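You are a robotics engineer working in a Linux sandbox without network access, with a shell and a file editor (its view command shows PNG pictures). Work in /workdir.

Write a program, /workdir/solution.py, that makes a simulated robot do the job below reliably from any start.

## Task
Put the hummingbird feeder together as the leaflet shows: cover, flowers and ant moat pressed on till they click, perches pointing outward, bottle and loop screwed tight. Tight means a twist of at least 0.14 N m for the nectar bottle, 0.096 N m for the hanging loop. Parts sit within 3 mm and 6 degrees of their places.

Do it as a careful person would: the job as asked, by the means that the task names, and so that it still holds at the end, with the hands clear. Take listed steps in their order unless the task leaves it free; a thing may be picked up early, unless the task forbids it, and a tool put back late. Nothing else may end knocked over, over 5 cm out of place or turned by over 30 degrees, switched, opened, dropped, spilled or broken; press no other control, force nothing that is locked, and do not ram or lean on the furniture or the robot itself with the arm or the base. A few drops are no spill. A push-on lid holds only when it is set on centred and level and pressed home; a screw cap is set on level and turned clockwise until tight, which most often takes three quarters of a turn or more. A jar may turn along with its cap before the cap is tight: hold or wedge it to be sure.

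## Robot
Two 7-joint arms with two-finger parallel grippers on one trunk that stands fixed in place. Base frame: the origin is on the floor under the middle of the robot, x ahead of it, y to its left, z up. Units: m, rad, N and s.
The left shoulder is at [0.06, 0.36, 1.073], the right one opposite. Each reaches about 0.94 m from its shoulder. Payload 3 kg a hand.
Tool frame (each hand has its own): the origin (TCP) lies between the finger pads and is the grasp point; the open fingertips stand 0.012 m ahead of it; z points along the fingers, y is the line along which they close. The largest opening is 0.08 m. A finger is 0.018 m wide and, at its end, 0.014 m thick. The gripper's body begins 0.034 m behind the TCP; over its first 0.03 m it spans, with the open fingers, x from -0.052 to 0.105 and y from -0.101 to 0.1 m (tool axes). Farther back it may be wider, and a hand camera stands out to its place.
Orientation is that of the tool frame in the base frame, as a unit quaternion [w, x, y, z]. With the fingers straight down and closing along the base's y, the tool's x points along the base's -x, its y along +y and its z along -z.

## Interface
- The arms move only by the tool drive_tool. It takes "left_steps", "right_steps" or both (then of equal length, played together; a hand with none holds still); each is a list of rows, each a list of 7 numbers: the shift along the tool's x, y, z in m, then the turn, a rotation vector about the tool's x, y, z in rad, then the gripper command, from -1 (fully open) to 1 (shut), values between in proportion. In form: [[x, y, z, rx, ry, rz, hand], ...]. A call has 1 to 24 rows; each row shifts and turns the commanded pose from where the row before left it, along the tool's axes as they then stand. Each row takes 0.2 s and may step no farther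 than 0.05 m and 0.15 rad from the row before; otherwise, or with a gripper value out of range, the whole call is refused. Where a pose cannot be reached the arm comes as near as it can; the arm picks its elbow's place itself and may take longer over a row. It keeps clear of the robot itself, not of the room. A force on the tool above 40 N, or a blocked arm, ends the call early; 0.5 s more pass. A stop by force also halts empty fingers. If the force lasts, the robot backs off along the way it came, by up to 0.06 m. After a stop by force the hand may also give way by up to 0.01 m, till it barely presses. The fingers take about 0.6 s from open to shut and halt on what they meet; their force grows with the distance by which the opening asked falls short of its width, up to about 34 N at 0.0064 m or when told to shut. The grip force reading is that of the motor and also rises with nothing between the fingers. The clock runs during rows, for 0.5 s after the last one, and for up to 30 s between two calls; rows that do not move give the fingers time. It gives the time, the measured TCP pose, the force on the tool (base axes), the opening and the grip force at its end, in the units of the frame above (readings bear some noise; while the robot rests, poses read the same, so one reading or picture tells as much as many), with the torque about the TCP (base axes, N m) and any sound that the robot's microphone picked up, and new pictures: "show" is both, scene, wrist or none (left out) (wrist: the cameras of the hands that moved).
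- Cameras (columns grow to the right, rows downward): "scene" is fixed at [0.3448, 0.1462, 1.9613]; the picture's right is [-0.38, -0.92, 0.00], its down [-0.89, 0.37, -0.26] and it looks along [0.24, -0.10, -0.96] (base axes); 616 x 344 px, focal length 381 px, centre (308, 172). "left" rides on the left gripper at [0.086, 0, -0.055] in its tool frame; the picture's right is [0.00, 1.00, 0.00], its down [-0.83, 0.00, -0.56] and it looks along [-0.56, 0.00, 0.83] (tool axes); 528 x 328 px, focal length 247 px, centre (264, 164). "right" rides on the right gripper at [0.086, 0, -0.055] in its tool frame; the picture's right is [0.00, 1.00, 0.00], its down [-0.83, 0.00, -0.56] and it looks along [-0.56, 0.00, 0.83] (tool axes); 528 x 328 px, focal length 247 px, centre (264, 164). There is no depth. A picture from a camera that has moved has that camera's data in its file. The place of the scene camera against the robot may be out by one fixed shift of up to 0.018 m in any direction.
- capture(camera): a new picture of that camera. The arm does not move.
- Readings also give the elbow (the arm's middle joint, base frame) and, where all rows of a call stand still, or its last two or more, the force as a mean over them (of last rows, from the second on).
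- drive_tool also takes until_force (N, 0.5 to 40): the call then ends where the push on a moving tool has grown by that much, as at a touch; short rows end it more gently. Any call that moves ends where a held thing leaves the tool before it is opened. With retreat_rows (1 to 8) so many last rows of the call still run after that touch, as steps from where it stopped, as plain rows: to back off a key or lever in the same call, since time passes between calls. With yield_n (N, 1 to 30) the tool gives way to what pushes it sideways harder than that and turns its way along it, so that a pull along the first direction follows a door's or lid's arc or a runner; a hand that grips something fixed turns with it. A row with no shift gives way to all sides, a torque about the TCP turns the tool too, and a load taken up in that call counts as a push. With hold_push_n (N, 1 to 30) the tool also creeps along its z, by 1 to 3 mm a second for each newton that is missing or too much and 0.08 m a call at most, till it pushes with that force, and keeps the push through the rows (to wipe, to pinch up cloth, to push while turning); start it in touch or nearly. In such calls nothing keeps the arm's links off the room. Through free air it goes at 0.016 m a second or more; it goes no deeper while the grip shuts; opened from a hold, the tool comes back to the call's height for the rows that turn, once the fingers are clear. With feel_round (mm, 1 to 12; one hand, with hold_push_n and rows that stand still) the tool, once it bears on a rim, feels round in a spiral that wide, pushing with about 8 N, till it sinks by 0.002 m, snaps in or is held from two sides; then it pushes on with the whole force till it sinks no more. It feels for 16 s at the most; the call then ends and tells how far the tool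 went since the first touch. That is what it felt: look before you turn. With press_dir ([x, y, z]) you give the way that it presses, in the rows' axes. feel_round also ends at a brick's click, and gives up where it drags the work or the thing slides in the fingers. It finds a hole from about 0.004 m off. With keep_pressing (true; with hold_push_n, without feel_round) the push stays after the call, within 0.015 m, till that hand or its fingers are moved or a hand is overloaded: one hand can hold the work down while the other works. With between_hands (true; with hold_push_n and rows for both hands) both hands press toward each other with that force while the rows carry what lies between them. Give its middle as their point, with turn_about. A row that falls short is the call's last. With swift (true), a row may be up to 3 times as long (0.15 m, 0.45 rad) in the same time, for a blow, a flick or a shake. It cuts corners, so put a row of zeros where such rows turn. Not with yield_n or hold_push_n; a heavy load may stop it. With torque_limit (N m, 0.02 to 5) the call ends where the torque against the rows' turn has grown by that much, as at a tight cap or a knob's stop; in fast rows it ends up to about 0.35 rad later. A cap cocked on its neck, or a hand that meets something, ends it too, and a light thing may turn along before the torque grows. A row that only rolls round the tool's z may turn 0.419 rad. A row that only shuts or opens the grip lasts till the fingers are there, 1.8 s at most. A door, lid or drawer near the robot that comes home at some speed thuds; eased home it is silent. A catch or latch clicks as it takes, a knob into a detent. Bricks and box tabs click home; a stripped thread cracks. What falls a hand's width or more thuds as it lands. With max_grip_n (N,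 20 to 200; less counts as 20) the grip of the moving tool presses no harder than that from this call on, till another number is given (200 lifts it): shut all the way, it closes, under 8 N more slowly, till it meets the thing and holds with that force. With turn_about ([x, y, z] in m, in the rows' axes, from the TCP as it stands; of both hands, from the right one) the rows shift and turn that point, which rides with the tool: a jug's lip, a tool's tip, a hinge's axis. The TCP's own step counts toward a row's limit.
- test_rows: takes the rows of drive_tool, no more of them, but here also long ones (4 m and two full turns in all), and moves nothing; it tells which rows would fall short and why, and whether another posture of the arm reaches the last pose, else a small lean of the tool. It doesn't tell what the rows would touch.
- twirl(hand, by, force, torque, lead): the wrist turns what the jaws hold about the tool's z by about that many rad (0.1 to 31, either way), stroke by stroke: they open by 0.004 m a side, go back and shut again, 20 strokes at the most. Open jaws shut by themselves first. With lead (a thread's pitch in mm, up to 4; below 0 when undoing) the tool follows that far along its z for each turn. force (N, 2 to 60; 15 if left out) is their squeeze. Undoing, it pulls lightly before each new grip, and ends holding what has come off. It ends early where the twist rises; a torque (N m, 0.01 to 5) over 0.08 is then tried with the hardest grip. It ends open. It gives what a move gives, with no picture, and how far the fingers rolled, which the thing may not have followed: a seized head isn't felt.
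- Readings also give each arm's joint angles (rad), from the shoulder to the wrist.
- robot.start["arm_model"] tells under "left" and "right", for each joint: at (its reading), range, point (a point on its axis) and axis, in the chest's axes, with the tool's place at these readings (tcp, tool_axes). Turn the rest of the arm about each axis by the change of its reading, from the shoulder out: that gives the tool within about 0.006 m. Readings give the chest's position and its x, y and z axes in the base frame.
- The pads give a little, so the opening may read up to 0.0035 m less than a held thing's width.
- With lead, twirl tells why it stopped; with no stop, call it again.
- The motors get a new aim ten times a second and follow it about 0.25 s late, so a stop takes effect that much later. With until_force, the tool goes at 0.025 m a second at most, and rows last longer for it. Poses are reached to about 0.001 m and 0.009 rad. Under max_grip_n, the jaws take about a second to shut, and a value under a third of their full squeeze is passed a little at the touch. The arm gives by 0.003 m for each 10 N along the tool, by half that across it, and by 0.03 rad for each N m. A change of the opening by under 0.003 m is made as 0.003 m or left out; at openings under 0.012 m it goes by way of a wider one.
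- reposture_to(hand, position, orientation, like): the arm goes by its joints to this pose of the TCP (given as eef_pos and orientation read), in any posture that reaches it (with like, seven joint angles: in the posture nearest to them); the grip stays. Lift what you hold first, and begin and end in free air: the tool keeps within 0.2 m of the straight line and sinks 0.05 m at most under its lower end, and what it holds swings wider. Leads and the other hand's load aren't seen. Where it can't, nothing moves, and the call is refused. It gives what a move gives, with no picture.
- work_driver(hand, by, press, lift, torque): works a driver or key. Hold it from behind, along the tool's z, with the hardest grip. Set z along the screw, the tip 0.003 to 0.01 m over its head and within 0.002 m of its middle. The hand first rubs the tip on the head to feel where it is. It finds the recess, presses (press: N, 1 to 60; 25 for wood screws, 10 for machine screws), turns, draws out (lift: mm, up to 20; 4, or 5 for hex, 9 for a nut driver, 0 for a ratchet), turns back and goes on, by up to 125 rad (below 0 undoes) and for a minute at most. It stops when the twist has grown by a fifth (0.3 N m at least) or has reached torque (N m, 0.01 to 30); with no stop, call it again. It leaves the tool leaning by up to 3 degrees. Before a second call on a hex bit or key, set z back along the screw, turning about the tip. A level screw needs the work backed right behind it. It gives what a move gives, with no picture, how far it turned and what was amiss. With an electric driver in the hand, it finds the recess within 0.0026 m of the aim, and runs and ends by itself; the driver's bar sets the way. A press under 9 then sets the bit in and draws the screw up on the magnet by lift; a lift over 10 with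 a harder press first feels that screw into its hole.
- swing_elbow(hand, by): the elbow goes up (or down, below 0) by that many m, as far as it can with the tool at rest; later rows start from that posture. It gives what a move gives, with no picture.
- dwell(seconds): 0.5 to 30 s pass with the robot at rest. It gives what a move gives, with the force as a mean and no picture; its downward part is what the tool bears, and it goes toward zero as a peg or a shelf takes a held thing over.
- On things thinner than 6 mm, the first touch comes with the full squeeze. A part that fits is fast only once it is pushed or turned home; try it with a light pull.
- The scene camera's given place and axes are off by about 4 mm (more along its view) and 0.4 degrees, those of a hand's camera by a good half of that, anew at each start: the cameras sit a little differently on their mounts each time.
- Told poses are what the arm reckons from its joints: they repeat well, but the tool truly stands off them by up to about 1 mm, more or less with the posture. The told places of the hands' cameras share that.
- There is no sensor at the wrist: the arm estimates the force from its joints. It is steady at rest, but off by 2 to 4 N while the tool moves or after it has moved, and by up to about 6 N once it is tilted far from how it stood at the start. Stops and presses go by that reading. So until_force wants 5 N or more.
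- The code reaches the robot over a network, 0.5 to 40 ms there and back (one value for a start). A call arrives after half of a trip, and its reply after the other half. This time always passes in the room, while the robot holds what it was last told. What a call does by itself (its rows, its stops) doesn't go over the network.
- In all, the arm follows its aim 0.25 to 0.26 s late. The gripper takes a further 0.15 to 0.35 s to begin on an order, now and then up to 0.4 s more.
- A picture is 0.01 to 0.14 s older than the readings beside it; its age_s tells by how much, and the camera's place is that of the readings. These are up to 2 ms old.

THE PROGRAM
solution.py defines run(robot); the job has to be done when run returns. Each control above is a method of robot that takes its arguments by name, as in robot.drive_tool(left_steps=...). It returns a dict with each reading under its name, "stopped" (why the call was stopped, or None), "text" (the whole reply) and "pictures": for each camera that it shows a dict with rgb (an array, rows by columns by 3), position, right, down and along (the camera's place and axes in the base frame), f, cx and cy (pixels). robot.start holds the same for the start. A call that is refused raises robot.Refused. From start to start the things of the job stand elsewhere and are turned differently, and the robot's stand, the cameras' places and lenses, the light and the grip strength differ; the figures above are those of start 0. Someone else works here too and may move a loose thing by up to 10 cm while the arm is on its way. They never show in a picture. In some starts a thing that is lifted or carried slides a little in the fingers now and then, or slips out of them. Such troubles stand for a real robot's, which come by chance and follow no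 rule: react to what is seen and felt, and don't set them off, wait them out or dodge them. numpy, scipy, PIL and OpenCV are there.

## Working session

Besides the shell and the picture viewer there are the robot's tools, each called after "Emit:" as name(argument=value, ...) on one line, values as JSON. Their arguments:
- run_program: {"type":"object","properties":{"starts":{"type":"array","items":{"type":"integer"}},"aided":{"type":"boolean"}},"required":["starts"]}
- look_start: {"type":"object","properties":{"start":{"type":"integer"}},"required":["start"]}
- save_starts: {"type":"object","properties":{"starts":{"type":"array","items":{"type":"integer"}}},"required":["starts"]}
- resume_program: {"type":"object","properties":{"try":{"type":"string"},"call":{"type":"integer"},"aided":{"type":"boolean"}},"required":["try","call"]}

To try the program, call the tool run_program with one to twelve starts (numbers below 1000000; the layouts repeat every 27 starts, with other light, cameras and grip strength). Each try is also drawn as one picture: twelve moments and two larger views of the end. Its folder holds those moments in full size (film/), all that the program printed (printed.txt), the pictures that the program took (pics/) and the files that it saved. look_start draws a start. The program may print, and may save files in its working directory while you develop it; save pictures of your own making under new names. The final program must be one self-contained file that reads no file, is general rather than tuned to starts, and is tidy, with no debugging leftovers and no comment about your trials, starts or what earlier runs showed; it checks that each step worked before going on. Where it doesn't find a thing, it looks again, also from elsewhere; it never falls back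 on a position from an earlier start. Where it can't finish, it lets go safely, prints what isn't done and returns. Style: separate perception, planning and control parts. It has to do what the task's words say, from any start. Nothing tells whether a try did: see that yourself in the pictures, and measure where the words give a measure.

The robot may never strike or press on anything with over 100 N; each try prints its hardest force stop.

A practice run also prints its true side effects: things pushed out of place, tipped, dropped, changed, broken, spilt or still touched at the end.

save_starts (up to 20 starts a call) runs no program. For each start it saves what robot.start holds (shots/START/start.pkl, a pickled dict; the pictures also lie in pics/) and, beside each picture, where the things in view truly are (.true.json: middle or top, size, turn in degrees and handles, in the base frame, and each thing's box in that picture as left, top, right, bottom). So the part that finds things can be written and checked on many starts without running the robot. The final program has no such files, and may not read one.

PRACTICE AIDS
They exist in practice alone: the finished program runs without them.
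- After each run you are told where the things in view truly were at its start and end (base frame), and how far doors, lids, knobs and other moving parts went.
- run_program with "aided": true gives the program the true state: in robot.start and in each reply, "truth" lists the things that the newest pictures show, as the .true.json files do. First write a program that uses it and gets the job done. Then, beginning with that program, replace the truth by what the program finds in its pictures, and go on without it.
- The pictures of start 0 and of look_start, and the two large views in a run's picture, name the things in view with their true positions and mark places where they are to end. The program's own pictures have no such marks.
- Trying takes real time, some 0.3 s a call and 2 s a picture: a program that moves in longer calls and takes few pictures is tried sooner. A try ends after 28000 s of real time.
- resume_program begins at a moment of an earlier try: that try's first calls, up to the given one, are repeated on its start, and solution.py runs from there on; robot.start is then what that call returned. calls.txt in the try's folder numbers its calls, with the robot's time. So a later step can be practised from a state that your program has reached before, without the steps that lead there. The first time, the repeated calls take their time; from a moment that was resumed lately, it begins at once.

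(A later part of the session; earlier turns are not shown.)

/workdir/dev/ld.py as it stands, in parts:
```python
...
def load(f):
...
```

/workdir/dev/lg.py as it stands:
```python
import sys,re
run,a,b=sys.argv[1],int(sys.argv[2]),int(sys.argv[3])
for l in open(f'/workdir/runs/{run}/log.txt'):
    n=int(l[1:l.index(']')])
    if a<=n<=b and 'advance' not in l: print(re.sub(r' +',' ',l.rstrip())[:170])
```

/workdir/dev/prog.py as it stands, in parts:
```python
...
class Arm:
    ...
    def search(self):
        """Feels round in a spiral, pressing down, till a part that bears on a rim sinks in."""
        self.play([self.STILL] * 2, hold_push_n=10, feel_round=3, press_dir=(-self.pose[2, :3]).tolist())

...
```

```bash
cd /workdir/dev && sed -n 430,870p src/20_perception.py
```

```text
    for _, group in groups:
        kind = max(KINDS, key=lambda kind: sum(item.weight ** 3 for item in group if item.kind is kind))
        votes.append((sum(item.weight for item in group), next(item for item in group if item.kind is kind)))
    votes.sort(key=lambda vote: -vote[0])
    return [Part(kind, item.pose) for kind, count in wanted.items()
            for item in [item for vote, item in votes if item.kind is kind and vote > 1][:count]]


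# ---------------------------------------------------------------- measuring a pose from outlines

Fit = namedtuple("Fit", "motion mount support points")

ON_TOP = (0.01, 0.01, 0, 0, 0, 0.3)     # how far a pose may be off: along x, y, z and about them (rad)
EDGE_BIAS = 0.2                         # how far blur may move all edges in or out, in pixels


def outline(view, solids):
    """Samples of the sharp outlines that no other of the solids covers: points, pixels, normals, colours."""
    samples, normals, offsets, starts = [], [], [], [0]
    for index, solid in enumerate(solids):
        pixels = view.project(solid.points)
        order = cv2.convexHull(pixels.astype(np.float32), returnPoints=False)[:, 0]
        corners, points = pixels[order], solid.points[order]
        sides = np.roll(corners, -1, axis=0) - corners
        lengths = np.maximum(np.linalg.norm(sides, axis=1), 1e-9)
        outward = sides[:, ::-1] * (1, -1) / lengths[:, None]
        normals.append(outward)
        offsets.append((corners * outward).sum(axis=1))
        starts.append(starts[-1] + len(corners))
        if solid.sharp:
            ends = np.cumsum(lengths)
            along = np.arange(0.7, ends[-1], max(1.5, ends[-1] / 300))
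            k = np.searchsorted(ends, along)
            share = (1 - (ends[k] - along) / lengths[k])[:, None]
            samples.append((points[k] + (np.roll(points, -1, axis=0) - points)[k] * share, outward[k],
                            np.full(len(k), index)))
    points, outward, owner = (np.concatenate(column) for column in zip(*samples))
    pixels = view.project(points)
    free = view.shows(pixels, 3)
    for gap in (0.2, 2.0):
        outside = np.maximum.reduceat((pixels + gap * outward) @ np.vstack(normals).T - np.concatenate(offsets),
                                      starts[:-1], axis=1) > 0
        outside[np.arange(len(owner)), owner] = True
        free &= outside.all(axis=1)
    return points[free], pixels[free], outward[free]


def clutter(view, others, colour):
    """For each pixel the height up to which an outline of this colour cannot be trusted there."""
    heights = np.zeros(view.rgb.shape[:2], np.float32)
    solids = [(np.inf if solid.colour == colour else solid.points[:, 2].max(), solid.points)
              for part in others for solid in part.solids()]
    for height, points in sorted(solids, key=lambda item: item[0]):
        if len(corners := np.round(view.silhouette(points)).astype(np.int32)):
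            cv2.fillConvexPoly(heights, cv2.convexHull(corners), min(float(height), 9.0))
    return np.where(view.finger_mask, 9.0, cv2.dilate(heights, disc(2)))


def find_edges(view, colour, pixels, outward, reach):
    """Along each normal, the offset and the strength of the nearest strong step down in contrast."""
    along = np.arange(-reach - 1, reach + 1.01, 0.5)
    lines = pixels[:, None] + outward[:, None] * along[:, None]
    sideways = outward[:, None, ::-1] * (0.7, -0.7)
    profiles = sum(contrast(sample(view.balanced, lines + k * sideways), colour) for k in (-1, 0, 1)) / 3
    fall, places = profiles[:, :-3] - profiles[:, 3:], (along[:-3] + along[3:]) / 2
    k = (fall * np.exp(-0.5 * (places / (1.2 * reach)) ** 2)).argmax(axis=1).clip(1, len(places) - 2)
    before, peak, after = (fall[np.arange(len(k)), k + step] for step in (-1, 0, 1))
    fine = np.clip(0.5 * (before - after) / np.minimum(before - 2 * peak + after, -1e-6), -1, 1)
    return places[k] + 0.5 * fine, np.where(peak >= 0.8 * np.maximum(before, after), peak, 0)


def fit_outlines(views, parts, others, pivot, spread=ON_TOP, reaches=(8, 5, 3, 2, 2), mount_spread=(0,) * 6):
    """The rigid motion that lays the parts' outlines on the edges in the views.

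    The spreads tell how far the parts (in the pivot's frame) and the camera's mount may be off.
    Support is the share of the outlines that lies on an edge afterwards.
    """
    solids = [solid for part in parts for solid in part.solids()]
    colours = sorted({solid.colour for solid in solids if solid.sharp})
    limits = {(view, colour): clutter(view, list(others) + [part for part in parts if part.kind.colour != colour
                                                            and len(parts) > 1], colour)
              for view in views for colour in colours}
    spreads, state = np.array([*spread, *mount_spread, EDGE_BIAS], float), np.zeros(13)
    cameras = [view.camera for view in views]
    support = count = 0
    for reach in (*reaches, None):
        motion = pivot @ frame(state[:3], rotation(state[3:6])) @ inverse(pivot)
        mount = frame(state[6:9], rotation(state[9:12]))
        rows, offsets, strengths = [np.zeros((0, 13))], [np.zeros(0)], [np.zeros(0)]
        for view, camera in zip(views, cameras):
            view.camera = camera @ mount
            for colour in colours:
                points, pixels, outward = outline(view, [solid._replace(points=moved(motion, solid.points))
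                                                         for solid in solids if solid.colour == colour])
                column, row = pixels.round().astype(int).T
                keep = limits[view, colour][row, column] < points[:, 2] + 0.001
                points, pixels, outward = points[keep], pixels[keep], outward[keep]
                if not len(points):
                    continue
                offset, strength = find_edges(view, colour, pixels, outward, reach or 2)
                local = view.local(points)
                slope = np.c_[outward, -(outward * local[:, :2]).sum(axis=1) / local[:, 2]] * view.focal / local[:, 2:]
                pull = slope @ view.camera[:3, :3].T
                lever = points - moved(motion, pivot[:3, 3])
                rows.append(np.c_[pull @ pivot[:3, :3], np.cross(lever, pull) @ pivot[:3, :3],
                                  -slope, -np.cross(local, slope), np.ones(len(points))])
                offsets.append(offset - state[12])
                strengths.append(strength / max(0.3 * np.percentile(strength, 75), 0.025))
            view.camera = camera
        rows, offsets, found = np.vstack(rows) * spreads, np.concatenate(offsets), np.concatenate(strengths) > 1
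        count, support = len(found), np.sum(found & (np.abs(offsets) < 0.9)) / max(len(found), 1)
        if reach is None or found.sum() < 8:
            break
        rows, offsets, step = rows[found], offsets[found], np.zeros(13)
        prior = state / np.maximum(spreads, 1e-12)
        for scale in (reach / 2, reach / 4, reach / 5):
            weights = 0.5 / (1 + ((offsets - rows @ step) / scale) ** 2)
            step = np.linalg.solve(rows.T * weights @ rows + np.eye(13), rows.T * weights @ offsets - prior)
        state += step * spreads
    return Fit(motion, mount, support, count)


def match_closely(plan, part, others):
    """The pose of a part that lies about where it did, with the evidence for it."""
    kind = part.kind
    sighting = plan.identify([part], part.spot, 0.018, kind.symmetry)
    first, matches = Part(kind, sighting.pose), []
    rolls = kind is LOOP        # it may lie rolled onto either side of its ring
    for angle, spin in itertools.product((0, 180), (0, 25, -25)) if rolls else [(0, 0)]:
        level = turned(first.pose, angle, first.spot)
        guess = Part(kind, level @ turn(Z, spin))
        pivot = frame(guess.middle, Part(kind, level).footing[:3, :3])
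        fit = fit_outlines([plan.view], [guess], others, pivot, (0.01, 0.01, 0, 0.4 * rolls, 0.03 * rolls, 0.3))
        pose = fit.motion @ guess.pose
        if rolls:
            pose = shifted(turned(level, azimuth(pose[:3, 2]) - azimuth(level[:3, 2])), (pose - level)[:3, 3] * (X + Y))
        matches.append((pose, fit.support + 0.4 * max(sighting.quality, 0)))
    return max(matches, key=lambda match: match[1])


def find_peg_turn(views, cover, others, turns):
    """Of some turns of the cover, the one that lays its pegs' outlines on the sharpest steps of shading."""
    pegs = np.array(around(PEG, 4))
    scores = np.zeros(len(turns))
    for view in views:
        shade = np.log(view.balanced[..., 0] + 0.05)
        hidden = clutter(view, others, None) > cover.position[2] + 0.012
        hidden |= view.mask([moved(cover.pose, SOCKET)], grow=2)
        for k, angle in enumerate(turns):
            solids = [Solid(moved(turned(cover.pose, angle), peg), "red") for peg in pegs]
            _, pixels, outward = outline(view, solids)
            column, row = pixels.round().astype(int).T
            lines = (pixels[:, None] + outward[:, None] * np.array([[-0.9], [0.9]]))[~hidden[row, column]]
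            if len(lines):
                steps = np.convolve(np.diff(sample(shade, lines))[:, 0], np.ones(3) / 3, "same")
                scores[k] += np.minimum(np.abs(steps), 0.2).sum() / math.sqrt(len(lines) + 20)
    near = np.abs(turns - turns[scores.argmax()]) < 2.1
    weights = np.maximum(scores - 0.85 * scores.max(), 0) * near
    return float(weights @ turns / max(weights.sum(), 1e-9)), scores.max() / max(np.median(scores), 1e-9)


def measure_held(view, part, tool, others):
    """The pose of a part between the fingers: about as it was gripped, or else as it has slid since."""
    kind, pivot = part.kind, frame(tool[:3, 3]) @ turn(Z, azimuth(tool[:3, 1]) - 90)
    fit = fit_outlines([view], [part], others, pivot, (0.0005, 0.0004, 0.0005, 0.004, 0.01, 0.04), (5, 3, 2, 2))
    doubtful = fit.support < 0.5 and fit.points > 70
    guesses = [raised(part.pose, -slide) for slide in (0.003, 0.007, 0.011) if doubtful]
    if kind is LOOP:        # it may have lain rolled, and it is turned up on its way
        guesses = [shifted(part.pose, tool[:3, :3] @ slide) @ turn(Z, spin) for spin in (0, 20, -20)
                   for slide in box((0, 0.004, -0.004), (0,), (0, 0.004))]
    pose = fit.motion @ part.pose
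    for guess in guesses:
        other = fit_outlines([view], [Part(kind, guess)], others, pivot,
                             (0.001, 0.0005, 0.002, 0.004, 0.06, 0.2 if kind is LOOP else 0.04))
        if other.support > max(fit.support + 0.1, 0.55):
            fit, pose = other, other.motion @ guess
    if doubtful and fit.support < (0.5 if kind is LOOP else 0.25):
        raise Trouble(f"the {kind.name} has shifted between the fingers")
    return pose if fit.support > 0.4 else part.pose


# ---------------------------------------------------------------- parts that have fallen

class Traces:
    """Where some views show the colour of a kind of part that none of the other parts accounts for."""

    def __init__(self, views, kind, others, top):
        self.views, self.kind, self.top = views, kind, top
        self.others = [other for other in others if other.kind.colour == kind.colour or other.kind not in (BASE, MOAT)]
        known = [solid.points for other in others for solid in other.solids() if solid.colour == kind.colour]
        known += [moved(other.pose, SOCKET) for other in others if other.kind is COVER]      # it is dark in there
        known.append(np.vstack([top.leaflet, top.leaflet * (X + Y) + top.height * Z]))      # and so it is under there
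        self.supports = KDTree(np.vstack([top.leaflet_cloud, *(other.cloud for other in others)]))
        ground = [moved(top.pose, box((0.003, top.size[0] - 0.003), (0.003, top.size[1] - 0.003), (0,)))]
        self.maps = []
        for view in views:
            unknown = view.finger_mask | view.mask(known, grow=1)
            if kind.colour in ("black", "clear"):
                unknown |= ~view.mask(ground)
            likeness = cv2.dilate(self._likeness(view.balanced), np.ones((3, 3))) * ~unknown
            self.maps.append(np.pad(likeness[1:-1, 1:-1], 1).astype(np.float32))

    def _likeness(self, image):
        hues = hue_maps(image)
        if self.kind.colour == "black":
            light = contrast(image, "black") * -1
            ground = cv2.morphologyEx(light, cv2.MORPH_CLOSE, np.ones((45, 45), np.uint8))
            return np.clip((0.53 - light / (ground + 0.01)) / 0.1, -1, -np.maximum(hues["green"], hues["red"]))
        if self.kind.colour == "clear":
            blue = (image[..., 2] - image[..., 0]) / (image[..., 2] + image[..., 0] + 0.08)
            return np.clip((cv2.GaussianBlur(blue, (0, 0), 2) - 0.02) / 0.02, -1, 1) * (hues["red"] < 0)
        return hues[self.kind.colour]

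    def agreement(self, points, least=-1):
        """For each set of points, how well they fall on the traces."""
        scores = [np.maximum(sample(image, view.project(some)), least).mean(axis=1)
                  for some in np.array_split(points, len(points) // 5000 + 1) for view, image in zip(self.views, self.maps)]
        return np.hstack([np.mean(scores[k:k + len(self.views)], axis=0) for k in range(0, len(scores), len(self.views))])

    def clearance(self, points):
        """How far points are over the top, or from another thing if that is nearer."""
        return np.minimum(points[:, 2] - self.top.height, self.supports.query(points)[0])

    def samples(self, count):
        """Some points of the part, from its middle."""
        return np.random.default_rng(0).choice(self.kind.cloud, count) - self.kind.middle

    def locate(self, places, count=1):
        """The places, well apart, at which the part's middle most likely is, however the part is turned."""
        spun = np.vstack(around(self.samples(12) @ self.kind.rest[:3, :3].T, 5))
        scores, found = self.agreement(places[:, None] + spun, least=-0.2), []
        for _ in range(count):
            found.append(places[scores.argmax()])
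            scores[np.linalg.norm(places - found[-1], axis=1) < 0.03 + self.kind.radius] = -1
        return found

    def pose_near(self, guess):
        """The pose of the part near a guess, and the share of its outlines that supports it."""
        kind, steps = self.kind, np.arange(-0.036, 0.037, 0.004)
        places = guess.middle + box(steps, steps, steps)
        clearance = self.clearance(places)
        middle, = self.locate(places[(clearance > 0.002) & (clearance < 0.5 * kind.radius + 0.005)])
        attitudes = np.concatenate([Rotation.random(1200, random_state=0).as_matrix(),
                                    [(turn(Z, angle) @ kind.rest)[:3, :3] for angle in range(0, 360, 10)]])
        shapes, middles = self.samples(70) @ attitudes.transpose(0, 2, 1), np.tile(middle, (len(attitudes), 1))
        floors = self.top.height - (attitudes[:, 2] @ (kind.points - kind.middle).T).min(axis=1)
        shifts = np.vstack([np.zeros(3), np.eye(3), -np.eye(3)])
        for step in (0.006, 0.003, 0.003, 0.0015, 0.0015):
            trials = middles + step * shifts[:, None]
            trials[..., 2] = np.maximum(trials[..., 2], floors)
            scores = np.array([self.agreement(shapes + some[:, None]) for some in trials])
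            middles = trials[scores.argmax(axis=0), np.arange(len(attitudes))]
        best = np.argsort(-scores.max(axis=0))[:16]
        found = []
        for pose in [guess.pose, *(frame(middles[k], attitudes[k]) @ frame(-kind.middle) for k in best)]:
            fit = fit_outlines(self.views, [Part(kind, pose)], self.others, frame(moved(pose, kind.middle)),
                               (0.005,) * 3 + (0.3,) * 3, (6, 4, 3, 2, 2))
            adrift = abs(self.clearance(moved(fit.motion @ pose, kind.cloud)).min())
            found.append((fit.motion @ pose, fit.support * min(fit.points / 100, 1) - 50 * max(adrift - 0.003, 0)))
        return max(found, key=lambda item: item[1])


# ---------------------------------------------------------------- keeping track of the parts

class Scene:
    """What is known of the top and of the parts on it."""

    def __init__(self, top):
        self.top = top
        self.loose = []
        self.feeder = []    # the parts that are in place, the base first
        self.site = None    # where the feeder is to stand

    def others(self, *parts):
        return [part for part in self.loose + self.feeder if part not in parts]

    def fitted(self, *kinds):
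        return [part for part in self.feeder if part.kind in kinds]

    def lying(self, kind):
        return [part for part in self.loose if part.kind is kind]

    def free_seats(self, kind):
        if kind is BASE:    # its tabs square to the edges of the top
            return [frame(self.site, self.top.pose[:3, :3]) @ turn(Z, angle) for angle in range(0, 360, 90)]
        poses = [onto.pose @ seat for onto in self.fitted(JOINTS[kind].onto) for seat in seats(kind)]
        return [pose for pose in poses if all(apart(pose[:3, 3], part.position) > 0.02 for part in self.fitted(kind))]

    def skew(self, perch):
        """By how much a perch is turned on its peg from pointing straight out."""
        return wrapped(azimuth(perch.pose[:3, 0]) - azimuth(self.feeder[0].pose[:3, 0]), 90)

    def stands_diagonally(self):
        """Whether the feeder's tabs point about toward the corners of the top, where the arms get at every perch."""
        return abs(wrapped(azimuth(self.feeder[0].pose[:3, 0]) - azimuth(self.top.pose[:3, 0]) + 48, 90)) < 12

    def count_in(self, part):
        self.loose.remove(part)
        self.feeder.append(part)

    def count_out(self, part):
        self.feeder.remove(part)
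        self.loose.append(part)
        part.doubtful = True

    def without(self, parts):
        scene = Scene(self.top)
        scene.site, scene.feeder, scene.loose = self.site, list(self.feeder), [part for part in self.loose if part not in parts]
        return scene

    def foreseen(self, kind):
        """The scene as it will be when a kind of part is due."""
        scene = self.without([part for part in self.loose if KINDS.index(part.kind) < KINDS.index(kind)])
        for earlier in KINDS[:KINDS.index(kind)]:
            while len(scene.fitted(earlier)) < earlier.count:
                scene.feeder.append(Part(earlier, scene.free_seats(earlier)[0]))
        return scene

    def move_feeder(self, motion):
        for part in self.feeder:
            part.pose = motion @ part.pose
        self.site = self.feeder[0].position

    def take_stock(self, views):
        """Finds the feeder and all loose parts in views from above."""
        for view in views:
            view.balance_on(self.top)
        plans = [Plan(view, self.top) for view in views]
        if self.feeder:
            sighting = max((plan.identify(self.feeder, spot, 0.03, 90) for plan in plans
                            for spot in [self.site, *plan.patches("red")]), key=lambda item: item.weight)
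            self.move_feeder(sighting.pose @ inverse(self.feeder[0].pose))
            for plan in plans:
                plan.blot_out(self.feeder)
        latest = self.feeder[1:][-1:]   # it may have come off again
        wanted = {kind: kind.count - len(set(self.fitted(kind)) - set(latest)) for kind in KINDS}
        known, self.loose = self.loose, merge([sighting for plan in plans for sighting in plan.sightings()], wanted)
        if latest and len(self.lying(latest[0].kind)) == wanted[latest[0].kind]:
            self.feeder.pop()
        for part in self.loose if self.site is not None else ():
            part.doubtful = not any(other.kind is part.kind and not other.doubtful and not other.askew
                                    and apart(other.middle, part.middle) < 0.012 for other in known)

    def missing(self):
        return [kind for kind in KINDS for _ in range(kind.count - len(self.lying(kind) + self.fitted(kind)))]

    def find_strays(self, views):
        """Looks for the missing parts on the top and on the other parts, lying any way up."""
        for kind in self.missing():
            grid = self.top.grid(0.005)
            grounds = np.vstack([grid[self.top.leaflet_gap(grid) > 0], *(part.cloud for part in self.others())])
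            middle, found = moved(kind.rest, kind.middle), []
            for place in Traces(views, kind, self.others(), self.top).locate(grounds + middle[2] * Z, 6):
                guess = Part(kind, shifted(kind.rest, place - middle))
                nearest = sorted((view for view in views if view.sees(place, self.top)),
                                 key=lambda view: np.linalg.norm(view.eye - place))[:4]
                if len(nearest) > 1:
                    found.append(Traces(nearest, kind, self.others(), self.top).pose_near(guess))
            pose, support = max(found, key=lambda item: item[1], default=(None, 0))
            if support < 0.3:
                raise Trouble(f"a {kind.name} is not in sight")
            self.loose.append(Part(kind, pose, doubtful=True))

    def inspect(self, views, part):
        """Finds out from several sides how a part lies that may have fallen."""
        kind, others = part.kind, self.others(part)
        pose, support = Traces(views, kind, others, self.top).pose_near(part) if len(views) > 1 else (None, 0)
        part.pose, part.doubtful = pose if support > 0.3 else part.pose, False
        part.askew = support > 0.3 and bool(
            kind.lean(part.pose[2, :3]) > 11 or part.cloud[:, 2].min() > self.top.height + 0.006
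            or any(other.kind.hollow and apart(other.middle, part.middle) < 0.06 for other in others))
        if not part.askew:
            part.pose = kind.laid(part.pose, self.top.height)
        elif kind in JOINTS and not JOINTS[kind].clicks and any(
                within(seat, part.pose, 0.0035 + JOINTS[kind].depth / 2, 11) for seat in self.free_seats(kind)):
            part.pose = frame(part.position) @ turn(Z, azimuth(part.pose[:3, 0]))
            self.count_in(part)

    def measure(self, view, part):
        """Measures the pose of a lying part from close by, and corrects the places of its neighbours."""
        others = self.others(part)
        if part.askew:
            fit = fit_outlines([view], [part], Traces([], part.kind, others, self.top).others, frame(part.middle),
                               (0.003, 0.003, 0.0005, 0.03, 0.03, 0.08), (5, 3, 2, 2))
            pose, evidence = fit.motion @ part.pose, fit.support + 0.3 if fit.points > 30 else 1
        else:
            plan = Plan(view, self.top, [solid.points for fitted in self.feeder for solid in fitted.solids()])
            for other in self.loose:
                if other is not part and not other.askew and apart(other.middle, part.middle) < 0.2:
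                    match = plan.match([other], 0.012)
                    if match.seen > 0.8 * match.area and match.score > 0.4 * match.area and np.linalg.norm(match.shift) > 0.002:
                        other.pose = shifted(other.pose, match.shift)
            pose, evidence = match_closely(plan, part, others)
        if evidence < (0.42 if part.kind is BOTTLE else 0.55):
            raise Trouble(f"the {part.kind.name} is not where it was")
        part.pose = pose
        if part.kind is COVER and not part.askew:
            part.pose = turned(part.pose, find_peg_turn([view], part, others, np.arange(-45.0, 45.0))[0])

    def measure_feeder(self, view, guide, held=()):
        """Measures where the feeder stands, going by one of its parts; tells by how much it has turned."""
        base, before = self.feeder[0], self.feeder[0].pose
        if guide.kind in (BASE, COVER):
            hiding = [solid.points for part in [*held, *self.fitted(BOTTLE, MOAT, LOOP)] for solid in part.solids()]
            sighting = Plan(view, self.top, hiding).identify(self.fitted(BASE, PERCH, COVER, FLOWER), base.position, 0.012, 90)
            motion = sighting.pose @ inverse(before)
            if sighting.quality > 0.3 and not within(before, sighting.pose, 0.003, 4):
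                self.move_feeder(motion)
            parts, spread = self.fitted(BASE, COVER, FLOWER), (0.003, 0.003, 0, 0, 0, 0.05)
        else:
            parts, spread = [guide], (0.003, 0.003, 0.0003, 0, 0, 0)
        fit = fit_outlines([view], parts, self.others(*parts), guide.pose, spread)
        if fit.points > 30:
            if fit.support < 0.3:
                self.move_feeder(before @ inverse(base.pose))
                raise Trouble("the feeder is not where it was")
            self.move_feeder(fit.motion)
        return azimuth((base.pose @ inverse(before))[:3, 0])

    def confirm(self, view, part):
        """Checks that a part stands in the feeder as it should, and measures how it is turned there."""
        self.measure_feeder(view, self.fitted(JOINTS[part.kind].onto)[0] if part.kind in JOINTS else part)
        others = self.others(part)
        fit = fit_outlines([view], [part], others, part.pose, (0.001, 0.001, 0.0005, 0, 0, 0.1), (5, 3, 2, 2))
        clicked = part.kind in JOINTS and JOINTS[part.kind].clicks
        if fit.points > 30 and fit.support < (0.35 if part.kind is LOOP else 0.3) and not clicked:
            if part.kind in (PERCH, LOOP):
                self.count_out(part)
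            raise Trouble(f"the {part.kind.name} is not seen in its place")
        if part.kind is COVER:
            part.pose = turned(part.pose, find_peg_turn([view], part, others, np.arange(-12, 12, 0.5))[0])
        elif part.kind in (PERCH, FLOWER, LOOP) and fit.support > 0.4:
            play = (moved(fit.motion, part.position) - part.position) * (X + Y) * (part.kind is PERCH)
            part.pose = shifted(turned(part.pose, azimuth(fit.motion[:3, 0])), play)
```

```bash
cd /workdir/dev && cat > r2.py <<'E'
import sys,glob,pickle,numpy as np
run,a,b,names=sys.argv[1],int(sys.argv[2]),int(sys.argv[3]),sys.argv[4:]
for f in sorted(glob.glob(f'/workdir/runs/{run}/d*.pkl')):
    n=int(f.split('/')[-1][1:5])
    if a<=n<=b:
        o,t=pickle.load(open(f,'rb'))
        print(f.split('/')[-1],'; '.join('%s %s y%.0f t%.0f'%(x['name'].split()[-1],np.round(x['centre'],3),x['yaw'],x['tilt']) for x in t if any(k in x['name'] for k in names)))
E
python r2.py 043_start39 140 420 base; python r2.py 043_start39 150 225 perch; sed -n 158,196p ../runs/043_start39/calls.txt | tr '\n' ';'
```

```text
d0147_feeder.pkl base [ 0.562 -0.094  0.898] y178 t0
d0150_measure.pkl base [ 0.562 -0.094  0.898] y178 t0
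d0160_feeder.pkl base [ 0.562 -0.094  0.898] y178 t0
d0160_held.pkl base [ 0.562 -0.094  0.898] y178 t0
d0170_feeder.pkl base [ 0.562 -0.093  0.948] y178 t0
d0170_held.pkl base [ 0.562 -0.093  0.948] y178 t0
d0194_stock.pkl base [0.543 0.351 0.898] y-30 t0
d0212_stock.pkl base [0.543 0.351 0.898] y-30 t0
d0221_inspect.pkl base [0.543 0.351 0.898] y-30 t0
d0223_measure.pkl base [0.543 0.351 0.898] y-30 t0
d0239_measure.pkl base [0.543 0.351 0.898] y-30 t0
d0241_measure.pkl base [0.543 0.351 0.898] y-30 t0
d0257_measure.pkl base [ 0.516 -0.097  0.898] y30 t0
d0259_measure.pkl base [ 0.516 -0.097  0.898] y30 t0
d0268_feeder.pkl base [0.545 0.353 0.959] y61 t0
d0268_held.pkl base [0.545 0.353 0.959] y61 t0
d0292_stock.pkl base [ 0.518 -0.097  0.898] y31 t0
d0300_inspect.pkl base [ 0.518 -0.097  0.898] y31 t0
d0302_measure.pkl base [ 0.518 -0.097  0.898] y31 t0
d0319_measure.pkl base [ 0.74  -0.208  0.898] y120 t0
d0321_measure.pkl base [ 0.74  -0.208  0.898] y120 t0
d0331_feeder.pkl base [ 0.519 -0.102  0.957] y-59 t3
d0331_held.pkl base [ 0.519 -0.102  0.957] y-59 t3
d0357_stock.pkl base [ 0.74  -0.208  0.898] y120 t0
d0375_stock.pkl base [ 0.74  -0.208  0.898] y120 t0
d0383_inspect.pkl base [ 0.74  -0.208  0.898] y120 t0
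d0387_measure.pkl base [ 0.74  -0.208  0.898] y120 t0
d0404_measure.pkl base [ 0.74  -0.208  0.898] y120 t0
d0410_measure.pkl base [ 0.74  -0.208  0.898] y120 t0
d0417_feeder.pkl base [ 0.74  -0.208  0.898] y120 t0
d0417_held.pkl base [ 0.74  -0.208  0.898] y120 t0
d0150_measure.pkl perch [0.637 0.087 0.893] y-99 t0; perch [ 0.558 -0.178  0.899] y-93 t0; perch [0.617 0.186 0.893] y-93 t0; perch [0.617 0.31  0.893] y-30 t0
d0160_feeder.pkl perch [0.637 0.087 0.893] y-99 t0; perch [ 0.558 -0.178  0.899] y-93 t0; perch [0.617 0.186 0.893] y-93 t0; perch [ 0.476 -0.091  0.949] y178 t5
d0160_held.pkl perch [0.637 0.087 0.893] y-99 t0; perch [ 0.558 -0.178  0.899] y-93 t0; perch [0.617 0.186 0.893] y-93 t0; perch [ 0.476 -0.091  0.949] y178 t5
d0170_feeder.pkl perch [0.637 0.087 0.893] y-99 t0; perch [ 0.559 -0.177  0.95 ] y-92 t0; perch [0.617 0.186 0.893] y-93 t0; perch [ 0.477 -0.091  0.949] y178 t5
d0170_held.pkl perch [0.637 0.087 0.893] y-99 t0; perch [ 0.559 -0.177  0.95 ] y-92 t0; perch [0.617 0.186 0.893] y-93 t0; perch [ 0.477 -0.091  0.949] y178 t5
d0194_stock.pkl perch [0.637 0.087 0.893] y-99 t0; perch [0.585 0.424 0.899] y59 t0; perch [0.617 0.186 0.893] y-93 t0; perch [0.616 0.31  0.899] y-30 t0
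d0212_stock.pkl perch [0.637 0.087 0.893] y-99 t0; perch [0.585 0.424 0.899] y59 t0; perch [0.617 0.186 0.893] y-93 t0; perch [0.616 0.31  0.899] y-30 t0
d0221_inspect.pkl perch [0.637 0.087 0.893] y-99 t0; perch [0.585 0.424 0.899] y59 t0; perch [0.617 0.186 0.893] y-93 t0; perch [0.616 0.31  0.899] y-30 t0
d0223_measure.pkl perch [0.637 0.087 0.893] y-99 t0; perch [0.585 0.424 0.899] y59 t0; perch [0.617 0.186 0.893] y-93 t0; perch [0.616 0.31  0.899] y-30 t0
158 239.9 s drive_tool;159 240.7 s drive_tool;160 240.7 s capture;161 241.6 s drive_tool;162 242.3 s drive_tool;163 243.0 s drive_tool;164 243.7 s drive_tool;165 245.7 s drive_tool;166 249.5 s drive_tool;167 266.6 s drive_tool;168 267.6 s drive_tool;169 268.3 s drive_tool;170 268.3 s capture;171 270.1 s drive_tool;172 270.8 s drive_tool;173 276.0 s drive_tool;174 280.0 s drive_tool;175 280.9 s drive_tool;176 282.0 s drive_tool;177 284.1 s drive_tool;178 285.0 s drive_tool;179 285.0 s capture;180 286.6 s drive_tool;181 286.6 s capture;182 289.3 s drive_tool;183 289.3 s capture;184 291.6 s drive_tool;185 291.6 s capture;186 293.5 s drive_tool;187 294.4 s drive_tool;188 294.4 s capture;189 296.0 s drive_tool;190 296.0 s capture;191 297.7 s drive_tool;192 297.7 s capture;193 299.3 s drive_tool;194 299.3 s capture;195 306.0 s drive_tool;196 307.3 s drive_tool;
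```

```bash
cd /workdir/dev && python r2.py 043_start42 490 940 perch | awk 'NR%3==0' | cut -c1-260; python lg.py 043_start42 480 560 | cut -c1-140
```

```text
d0508_feeder.pkl perch [ 0.638 -0.092  0.899] y-91 t0; perch [0.643 0.076 0.899] y89 t0; perch [ 0.556 -0.006  0.899] y179 t0; perch [ 0.739 -0.011  0.897] y-3 t10
d0522_measure.pkl perch [ 0.639 -0.093  0.899] y-92 t0; perch [0.645 0.076 0.899] y83 t0; perch [ 0.558 -0.006  0.899] y178 t0; perch [ 0.741 -0.011  0.896] y-2 t10
d0541_feeder.pkl perch [ 0.64  -0.093  0.899] y-92 t0; perch [0.645 0.075 0.899] y83 t0; perch [ 0.558 -0.006  0.899] y178 t0; perch [ 0.742 -0.011  0.896] y-1 t10
d0553_held.pkl perch [ 0.64  -0.093  0.899] y-92 t0; perch [0.645 0.075 0.899] y83 t0; perch [ 0.558 -0.006  0.899] y178 t0; perch [ 0.742 -0.011  0.896] y-1 t10
d0576_feeder.pkl perch [ 0.64  -0.092  0.899] y-92 t0; perch [0.646 0.076 0.899] y83 t0; perch [ 0.558 -0.006  0.899] y178 t0; perch [ 0.745 -0.011  0.893] y-2 t0
d0588_measure.pkl perch [ 0.641 -0.092  0.899] y-92 t0; perch [0.647 0.076 0.899] y84 t0; perch [ 0.56  -0.006  0.899] y178 t0; perch [ 0.745 -0.011  0.893] y-2 t0
d0607_feeder.pkl perch [ 0.641 -0.092  0.899] y-92 t0; perch [0.646 0.077 0.899] y84 t0; perch [ 0.559 -0.006  0.899] y178 t0; perch [ 0.745 -0.011  0.893] y-2 t0
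d0622_feeder.pkl perch [ 0.641 -0.092  0.899] y-92 t0; perch [0.646 0.077 0.899] y84 t0; perch [ 0.559 -0.006  0.899] y178 t0; perch [ 0.745 -0.011  0.893] y-2 t0
d0637_feeder.pkl perch [ 0.641 -0.092  0.899] y-93 t0; perch [0.649 0.076 0.899] y83 t0; perch [ 0.56  -0.004  0.899] y178 t0; perch [ 0.745 -0.011  0.893] y-2 t0
d0658_feeder.pkl perch [ 0.642 -0.092  0.899] y-92 t0; perch [0.649 0.076 0.899] y83 t0; perch [ 0.561 -0.005  0.899] y178 t0; perch [ 0.745 -0.011  0.893] y-2 t0
d0676_feeder.pkl perch [ 0.643 -0.091  0.899] y-92 t0; perch [0.65  0.077 0.899] y83 t0; perch [ 0.562 -0.003  0.899] y178 t0; perch [ 0.746 -0.011  0.893] y-2 t0
d0688_feeder.pkl perch [ 0.642 -0.092  0.899] y-92 t0; perch [0.649 0.077 0.899] y84 t0; perch [ 0.561 -0.004  0.899] y178 t0; perch [ 0.746 -0.011  0.893] y-2 t0
d0703_feeder.pkl perch [ 0.624 -0.089  0.899] y-106 t0; perch [0.671 0.074 0.899] y70 t0; perch [0.566 0.016 0.899] y164 t0; perch [ 0.747 -0.011  0.893] y-2 t0
d0720_feeder.pkl perch [ 0.624 -0.089  0.899] y-106 t0; perch [0.671 0.074 0.899] y70 t0; perch [0.566 0.016 0.899] y164 t0; perch [ 0.747 -0.011  0.893] y-2 t0
d0733_feeder.pkl perch [ 0.624 -0.088  0.899] y-106 t0; perch [0.671 0.074 0.899] y70 t0; perch [0.566 0.016 0.899] y164 t0; perch [ 0.747 -0.011  0.893] y-2 t0
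d0743_held.pkl perch [ 0.624 -0.088  0.899] y-106 t0; perch [0.671 0.074 0.899] y70 t0; perch [0.566 0.016 0.899] y164 t0; perch [ 0.747 -0.011  0.893] y-2 t0
d0765_feeder.pkl perch [ 0.625 -0.088  0.899] y-102 t0; perch [0.672 0.074 0.899] y72 t0; perch [0.567 0.016 0.899] y164 t0; perch [ 0.747 -0.011  0.893] y-2 t0
d0783_feeder.pkl perch [ 0.626 -0.088  0.899] y-102 t0; perch [0.672 0.074 0.899] y72 t0; perch [0.568 0.016 0.899] y164 t0; perch [ 0.747 -0.011  0.893] y-2 t0
d0804_feeder.pkl perch [ 0.626 -0.087  0.899] y-102 t0; perch [0.672 0.075 0.899] y72 t0; perch [0.567 0.017 0.899] y164 t0; perch [ 0.747 -0.011  0.893] y-2 t0
d0822_feeder.pkl perch [ 0.626 -0.087  0.899] y-102 t0; perch [0.672 0.076 0.899] y72 t0; perch [0.567 0.017 0.899] y164 t0; perch [ 0.747 -0.011  0.893] y-2 t0
d0834_feeder.pkl perch [ 0.626 -0.087  0.899] y-102 t0; perch [0.672 0.076 0.9  ] y72 t0; perch [0.567 0.017 0.899] y164 t0; perch [ 0.747 -0.011  0.893] y-2 t0
d0843_feeder.pkl perch [ 0.624 -0.087  0.899] y-102 t0; perch [0.672 0.075 0.899] y71 t0; perch [0.567 0.018 0.899] y164 t0; perch [ 0.747 -0.011  0.893] y-2 t0
d0859_feeder.pkl perch [ 0.598 -0.074  0.899] y-122 t0; perch [0.698 0.062 0.899] y53 t0; perch [0.58  0.044 0.899] y146 t0; perch [ 0.747 -0.011  0.893] y-2 t0
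d0876_feeder.pkl perch [ 0.598 -0.073  0.899] y-126 t0; perch [0.698 0.062 0.899] y53 t0; perch [0.58  0.044 0.899] y146 t0; perch [ 0.747 -0.011  0.893] y-2 t0
d0895_feeder.pkl perch [ 0.598 -0.073  0.899] y-126 t0; perch [0.699 0.062 0.899] y53 t0; perch [0.581 0.045 0.899] y141 t0; perch [ 0.747 -0.011  0.893] y-2 t0
d0903_feeder.pkl perch [ 0.598 -0.073  0.899] y-126 t0; perch [0.699 0.062 0.899] y53 t0; perch [0.581 0.045 0.899] y141 t0; perch [ 0.747 -0.011  0.893] y-2 t0
d0938_measure.pkl perch [ 0.598 -0.073  0.899] y-126 t0; perch [0.699 0.062 0.899] y53 t0; perch [0.581 0.045 0.899] y141 t0; perch [ 0.747 -0.011  0.893] y-2 t0
[483] held [0.6 0. 1.2] [-0. 0.6 0.1] w 0.0136 err [-0.4 -0.3 6. ] yaw -0.0 tilt 1/3 0.66/59
[483] feeder base turn 0.2 [ 0.6469 -0.0074 0.89 ] err [-0.1 -0.4 4.9] yaw 0.3 tilt 0/0 0.92/130
[488] press 6 12.8 False
[489] press 9 12.8 False
[490] text ['the left tool went since the first touch: [0.0035, 0.003, -0.012]', 'stopped in row 2 (left hand): it sank and bears again, or 
[490] search z 0.9130 False
[491] press 9 0.8 False
[495] feeder base turn 2.6 [ 0.6404 -0.0081 0.89 ] err [ 0.4 -0.1 4.9] yaw 0.9 tilt 0/0 1.00/88
[495] confirm err [-11.4 0.3 7.3] yaw -1.6 tilt 0/10 rel -3.4 0.43/138
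[495] MOVE right cover seat cost 0.5 [ 0.874 -0.383] -> [ 0.64 -0.008] pitch 10 t1184
[498] measure cover err [0.7 1.7 6. ] yaw -0.3 tilt 0/0 1.00/300
[508] held [1. 0.1 0.2] [ 0.1 0.3 -0.2] w 0.049 err [-0.7 1.5 5.3] yaw -0.1 tilt 0/0 0.96/133
[508] feeder base turn -0.4 [ 0.64 -0.0072 0.89 ] err [-0. 0.8 4.9] yaw 0.4 tilt 0/0 0.96/83
[513] press 6 -2.0 False
[514] press 14 -0.2 False
[515] text ['heard: snap']
[515] press 21 -0.9 True
[519] feeder base turn -0.1 [ 0.6412 -0.0071 0.89 ] err [-0.8 1.9 4.9] yaw 0.3 tilt 0/0 0.95/287
[519] confirm err [-0.8 1.9 6. ] yaw -0.6 tilt 0/0 rel 1.1 0.99/156
[519] MOVE left flower seat cost 0.7 [0.593 0.126] -> [0.642 0.039] pitch 0 t1261
[522] measure flower err [ 0.8 -0. 5.2] yaw -0.4 tilt 0/0 0.99/89
[531] held [0.6 0.7 0.1] [-0. -0.1 -0.1] w 0.0258 err [0.4 1.2 5.3] yaw -0.4 tilt 1/1 0.87/106
[531] feeder cover turn 0.3 [ 0.6419 -0.0084 0.912 ] err [-0.1 0.6 6. ] yaw -0.3 tilt 0/0 0.90/93
[536] press 6 -0.9 False
[537] text ['heard: snap']
[537] press 14 -0.4 True
[541] feeder cover turn -0.1 [ 0.6422 -0.0084 0.912 ] err [0.2 0.6 6. ] yaw -0.4 tilt 0/0 0.68/164
[541] confirm err [1.3 0.6 5.7] yaw -0.4 tilt 0/0 rel 1.2 0.93/81
[541] MOVE right flower seat cost 0.7 [ 0.65 -0.187] -> [ 0.642 -0.054] pitch 0 t1307
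[544] measure flower err [0.1 1.4 5.2] yaw 1.3 tilt 0/0 0.93/92
[553] held [0.4 0.2 0.1] [-0. -0. 0.3] w 0.0255 err [0. 0.9 5.1] yaw 0.9 tilt 0/0 0.90/97
[553] feeder cover turn -0.5 [ 0.642 -0.0087 0.912 ] err [-0. 0.3 6. ] yaw -1.0 tilt 0/0 0.63/110
[558] press 6 4.4 False
[559] press 9 -1.2 False
[560] text ['heard: snap']
[560] press 14 -0.4 True
```

```bash
cd /workdir/dev && cat > r3.py <<'E'
import glob,re,sys
import numpy as np
rows=[];S=[]
for d in sorted(glob.glob('/workdir/runs/0[34]*')):
    try: L=open(d+'/log.txt').read().split('\n')
    except OSError: continue
    kind=None;srch=None;seq=[]
    for l in L:
        if 'MOVE' in l: kind=l.split()[3]; srch=None; seq=[]
        if 'TRIM' in l: kind='trim'
        if kind=='perch' and 'press' in l and 'text' not in l: seq.append(l.split()[-3]+':'+l.split()[-2])
        if kind=='perch' and 'held' in l and 'text' not in l: seq.append('H'+l.split()[-1])
        m=re.search(r'first touch: \[(.*?)\]',l)
        if m and kind=='perch': srch=np.array(eval(m.group(1)))*1e3; seq.append('S%s'%srch.round(1))
        m=re.search(r'confirm err \[(.*?)\].* ([\d.]+)/(\d+)$',l)
        if m and kind=='perch':
            e=np.array(m.group(1).split(),float); rows.append((float(m.group(2)),int(m.group(3)),np.hypot(*e[:2]),d[14:],l[:6]))
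            if srch is not None: print(d[14:],l[:6],' '.join(seq),'-> err %.1f sup %s'%(np.hypot(*e[:2]),m.group(2)))
            srch=None
        if 'SETBACK' in l and kind=='perch' and srch is not None: print(d[14:],l[:6],' '.join(seq),l[6:60]); srch=None
rows.sort()
print(len(rows)); 
for r in rows[:25]: print(r)
E
python r3.py
```

```text
030_start3 [170]  H0.97/193 6:12.0 9:12.0 S[ -2.1  -1.  -12.1] 9:-0.1 -> err 0.7 sup 0.76
030_start4 [104]  H0.00/38 6:14.3 9:14.3 S[ -0.6   1.2 -11.8] 9:2.5 16:2.4 -> err 0.4 sup 0.40
030_start6 [131]  H1.00/56 6:12.9 9:12.9 S[  1.4   1.5 -11.9] 9:1.1 -> err 1.0 sup 0.87
030_start7 [163]  H1.00/196 6:12.3 9:12.3 S[ -1.3   1.6 -12. ] 9:0.1 -> err 1.1 sup 0.88
030_start7 [247]  H1.00/38 6:11.4 9:11.4 S[ -1.1  -1.1 -12. ] 9:-0.7 -> err 1.6 sup 0.84
035_start16 [168]  H0.81/192 6:12.3 9:12.3 S[ -0.8  -1.6 -12. ] 9:0.2 -> err 1.5 sup 0.81
035_start17 [70]   H1.00/194 6:12.3 9:12.3 S[ -1.1  -0.9 -12.1] 9:0.3 -> err 1.4 sup 0.71
035_start17 [144]  H0.73/195 6:12.9 9:12.9 S[  1.3  -0.9 -11.9] 9:1.0 -> err 1.0 sup 0.63
035_start18 [159]  H0.88/193 6:12.7 9:12.7 S[ -1.3   0.6 -12. ] 9:0.9 -> err 1.5 sup 0.83
035_start4 [123]  H0.72/57 6:11.9 9:11.9 S[ -0.9  -0.6 -12. ] 9:0.0 -> err 1.3 sup 0.83
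037_start2 [295]  H0.96/203 6:13.6 9:13.6 S[  0.8   1.5 -12. ] 9:1.6 16:1.6 -> err 3.7 sup 0.96
041_start19 [260]  H0.95/194 6:11.3 9:11.2 S[ -0.3   0.6 -11. ] 9:0.2 -> err 2.0 sup 0.87
041_start19 [348]  H1.00/35 6:11.7 9:11.4 S[-2.5 -0.9  0. ] 9:0.4 -> err 1.3 sup 0.75
041_start24 [207]  H1.00/36 6:11.8 9:11.3 S[-3.4  0.   0. ] 9:0.3 -> err 1.0 sup 0.84
041_start26 [223]  H0.78/37 6:12.9 9:12.9 S[ -1.6   1.4 -12. ] 9:0.8 -> err 2.1 sup 0.91
041_start5 [236]  H0.74/72 6:12.3 9:11.7 S[  2.2   3.2 -16.3] 9:-4.4 SETBACK the perch is not seen in its place
042_start1 [195]  H1.00/34 6:12.1 9:12.1 S[ -1.1  -2.9 -11.9] 9:-0.0 -> err 1.4 sup 0.93
042_start11 [209]  H0.80/195 6:12.5 9:12.5 S[ -1.1  -0.9 -11.9] 9:0.3 -> err 1.0 sup 0.82
042_start11 [233]  H0.98/43 6:11.7 9:11.2 S[0.1 3.  0. ] 9:0.2 -> err 0.6 sup 0.81
042_start17 [336]  H0.99/194 6:11.0 9:10.8 S[-2.8 -0.3  0. ] 9:-0.1 -> err 0.3 sup 0.75
042_start17 [440]  H0.98/191 6:11.7 9:11.7 S[ -1.   -1.1 -12. ] 9:-0.2 -> err 0.9 sup 0.69
042_start3 [209]  H0.79/191 6:12.0 9:10.8 S[-0.3  2.9 -0.1] 9:0.1 -> err 1.1 sup 0.67
042_start4 [138]  H0.00/58 6:12.6 9:12.1 S[ 0.2  2.7 -0.1] 9:1.5 -> err 1.0 sup 0.45
042_start4 [162]  H0.74/58 6:11.4 9:11.1 S[-0.8  2.6  0. ] 9:0.4 -> err 1.8 sup 0.81
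042_start5 [253]  H1.00/54 6:11.3 9:11.1 S[  0.   -0.7 -11.5] 9:-0.7 -> err 1.6 sup 0.99
042_start6 [156]  H1.00/45 6:12.4 9:12.4 S[ -1.5  -1.3 -11.9] 9:0.4 -> err 0.9 sup 0.98
042_start8 [230]  H1.00/35 6:12.1 9:12.1 S[ -2.1   0.1 -12. ] 9:-0.0 -> err 0.9 sup 0.95
042_start9 [254]  H0.85/193 6:12.3 9:12.2 S[ -0.6  -1.3 -12. ] 9:0.1 -> err 1.7 sup 0.89
043_start2 [198]  H0.96/191 6:12.8 9:12.8 S[  3.2   0.5 -11.9] 9:0.7 -> err 0.6 sup 0.91
043_start30 [92]   H0.96/196 6:12.3 9:12.3 S[ -1.8  -1.1 -12.1] 9:0.3 -> err 1.9 sup 0.82
043_start30 [172]  H0.55/182 6:12.0 9:12.0 S[ -0.4  -2.  -11.9] 9:-0.1 -> err 1.2 sup 0.57
043_start30 [218]  H0.77/196 6:11.8 9:11.8 S[ -0.4  -4.8 -12. ] 9:-0.2 -> err 1.0 sup 0.68
043_start31 [209]  H0.85/192 6:11.2 9:11.2 S[  0.6   3.  -12. ] 9:-0.9 -> err 2.3 sup 0.91
043_start31 [231]  H0.91/45 6:10.7 9:10.7 S[ -1.4  -2.7 -12. ] 9:-1.3 -> err 1.1 sup 0.85
043_start31 [273]  H0.75/193 6:11.9 9:11.8 S[  2.2   1.8 -12. ] 9:-0.2 -> err 0.7 sup 0.75
043_start32 [235]  H0.98/200 6:11.6 9:11.1 S[-2.5 -0.5  0. ] 9:0.1 -> err 1.0 sup 0.85
043_start33 [154]  H0.77/47 6:10.8 9:10.7 S[-0.2  2.5  0. ] 9:-0.2 -> err 0.9 sup 0.98
043_start39 [170]  H0.00/54 6:16.3 9:5.4 S[-2.4  1.1 -0.6] H0.14/57 SETBACK the feeder is not where it was
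043_start40 [193]  H1.00/32 6:11.9 9:11.0 S[-0.4  3.1  0. ] 9:0.6 -> err 2.9 sup 0.53
043_start42 [428]  H0.85/206 6:12.4 9:12.4 S[ -1.2  -0.4 -12.1] 9:0.1 -> err 0.4 sup 0.84
043_start42 [495]  H0.66/59 6:12.8 9:12.8 S[  3.5   3.  -12. ] 9:0.8 -> err 11.4 sup 0.43
043_start43 [267]  H1.00/35 6:12.4 9:12.5 S[ -2.2   1.6 -12. ] 9:0.4 -> err 1.0 sup 0.98
211
(0.36, 124, np.float64(1.8110770276274835), '037_start2', '[317] ')
(0.37, 120, np.float64(0.7280109889280518), '043_start43', '[114] ')
(0.39, 124, np.float64(1.40356688476182), '042_start9', '[170] ')
(0.4, 129, np.float64(0.41231056256176607), '030_start4', '[104] ')
(0.41, 123, np.float64(0.7280109889280518), '035_start16', '[105] ')
(0.41, 125, np.float64(1.4866068747318506), '030_start12', '[132] ')
(0.41, 174, np.float64(5.280151512977635), '035_start0', '[150] ')
(0.43, 119, np.float64(0.447213595499958), '043_start31', '[184] ')
(0.43, 138, np.float64(11.403946685248927), '043_start42', '[495] ')
(0.45, 128, np.float64(1.044030650891055), '042_start4', '[138] ')
(0.53, 79, np.float64(2.906888370749727), '043_start40', '[193] ')
(0.56, 170, np.float64(1.788854381999832), '041_start14', '[174] ')
(0.57, 168, np.float64(1.2165525060596438), '043_start30', '[172] ')
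(0.59, 122, np.float64(0.6324555320336759), '043_start39', '[472] ')
(0.59, 126, np.float64(0.223606797749979), '035_start4', '[100] ')
(0.59, 165, np.float64(0.6082762530298219), '041_start17', '[149] ')
(0.6, 166, np.float64(1.140175425099138), '042_start17', '[253] ')
(0.6, 168, np.float64(1.004987562112089), '035_start14', '[238] ')
(0.6, 168, np.float64(1.414213562373095), '030_start3', '[232] ')
(0.6, 169, np.float64(2.262741699796952), '030_start3', '[275] ')
(0.61, 145, np.float64(2.080865204668481), '042_start5', '[207] ')
(0.61, 160, np.float64(2.3259406699226015), '030_start13', '[74]  ')
(0.61, 171, np.float64(2.6076809620810595), '030_start12', '[212] ')
(0.62, 165, np.float64(1.4317821063276353), '030_start7', '[202] ')
(0.63, 164, np.float64(1.5652475842498528), '042_start3', '[166] ')
```

```bash
cd /workdir/dev && python lg.py 043_start40 290 345 | cut -c1-160; python lg.py 043_start40 368 388 | cut -c1-160; sed -n 296,308p ../runs/043_start40/calls.txt | tr '\n' ';'
```

```text
[294] held [-0.1 0.7 -0.3] [-0.4 -0.2 -1. ] w 0.0254 err [ 2.7 1.4 -3.1] yaw 1.0 tilt 0/1 0.86/100
[294] feeder cover turn 0.5 [ 0.6785 -0.4081 0.904 ] err [ 0.5 0.9 -2. ] yaw 0.3 tilt 0/0 0.47/351
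[299] press 6 6.2 False
[300] press 9 6.2 False
[301] text ['the right tool went since the first touch: [-0.0021, 0.0039, -0.0058]']
[301] search z 0.9341 False
[302] press 14 1.9 False
[303] press 21 1.9 False
[304] press 28 -0.3 False
[305] text ['stopped in row 6 (right hand): the force on the tool passed its limit at 42 N (the readings are from after the stop); the commanded pose is now the
[305] press 34 -0.4 False
[307] ! check_load the flower has shifted between the fingers 0.11/95 0.03/96 0.09/94
[307] ! carry_out the flower has shifted between the fingers
[307] SETBACK the flower has shifted between the fingers
[331] stock top 0.882 flo[ 0.83 -0.2 ] bot[ 0.93 -0.5 ] moa[ 0.76 -0.24] loo[ 0.79 -0.51]
[344] inspect flower 6 askew False fitted False [ 0.834 -0.197 0.891] lean 0 err [ 0.5 0.3 -2.8] yaw 0.8 tilt 0/0 0.31/366 0.40/344 0.39/347
[344] MOVE right flower seat cost 2.2 [ 0.834 -0.197] -> [ 0.728 -0.394] pitch 20 t1035
[345] call swing_elbow right [-0.2 0.6 0.5 1.5 -0.6 0.7 -2.5]
[368] feeder cover turn 1.0 [ 0.6829 -0.4008 0.904 ] err [ 0.9 0.2 -2. ] yaw 0.1 tilt 0/0 0.51/512
[368] confirm err [-0.1 -0.1 -2.3] yaw -8.8 tilt 0/0 rel -38.7 0.75/75
[368] MOVE right bottle lay cost 2.1 [ 0.927 -0.503] -> [ 0.605 -0.122] pitch 36 t1094
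[370] measure bottle err [ 5.1 0.8 -3.3] yaw -2.3 tilt 90/90 0.51/310
[387] ! measure the bottle is not where it was 0.14/449
[387] ! carry_out the bottle is not where it was
[387] SETBACK the bottle is not where it was
296 472.8 s drive_tool;297 473.5 s drive_tool;298 474.2 s drive_tool;299 477.6 s drive_tool;300 479.4 s drive_tool;301 496.5 s drive_tool;302 499.0 s drive_tool;303 501.5 s drive_tool;304 504.4 s drive_tool;305 506.1 s drive_tool;306 507.8 s drive_tool;307 507.8 s capture;308 509.4 s drive_tool;
```

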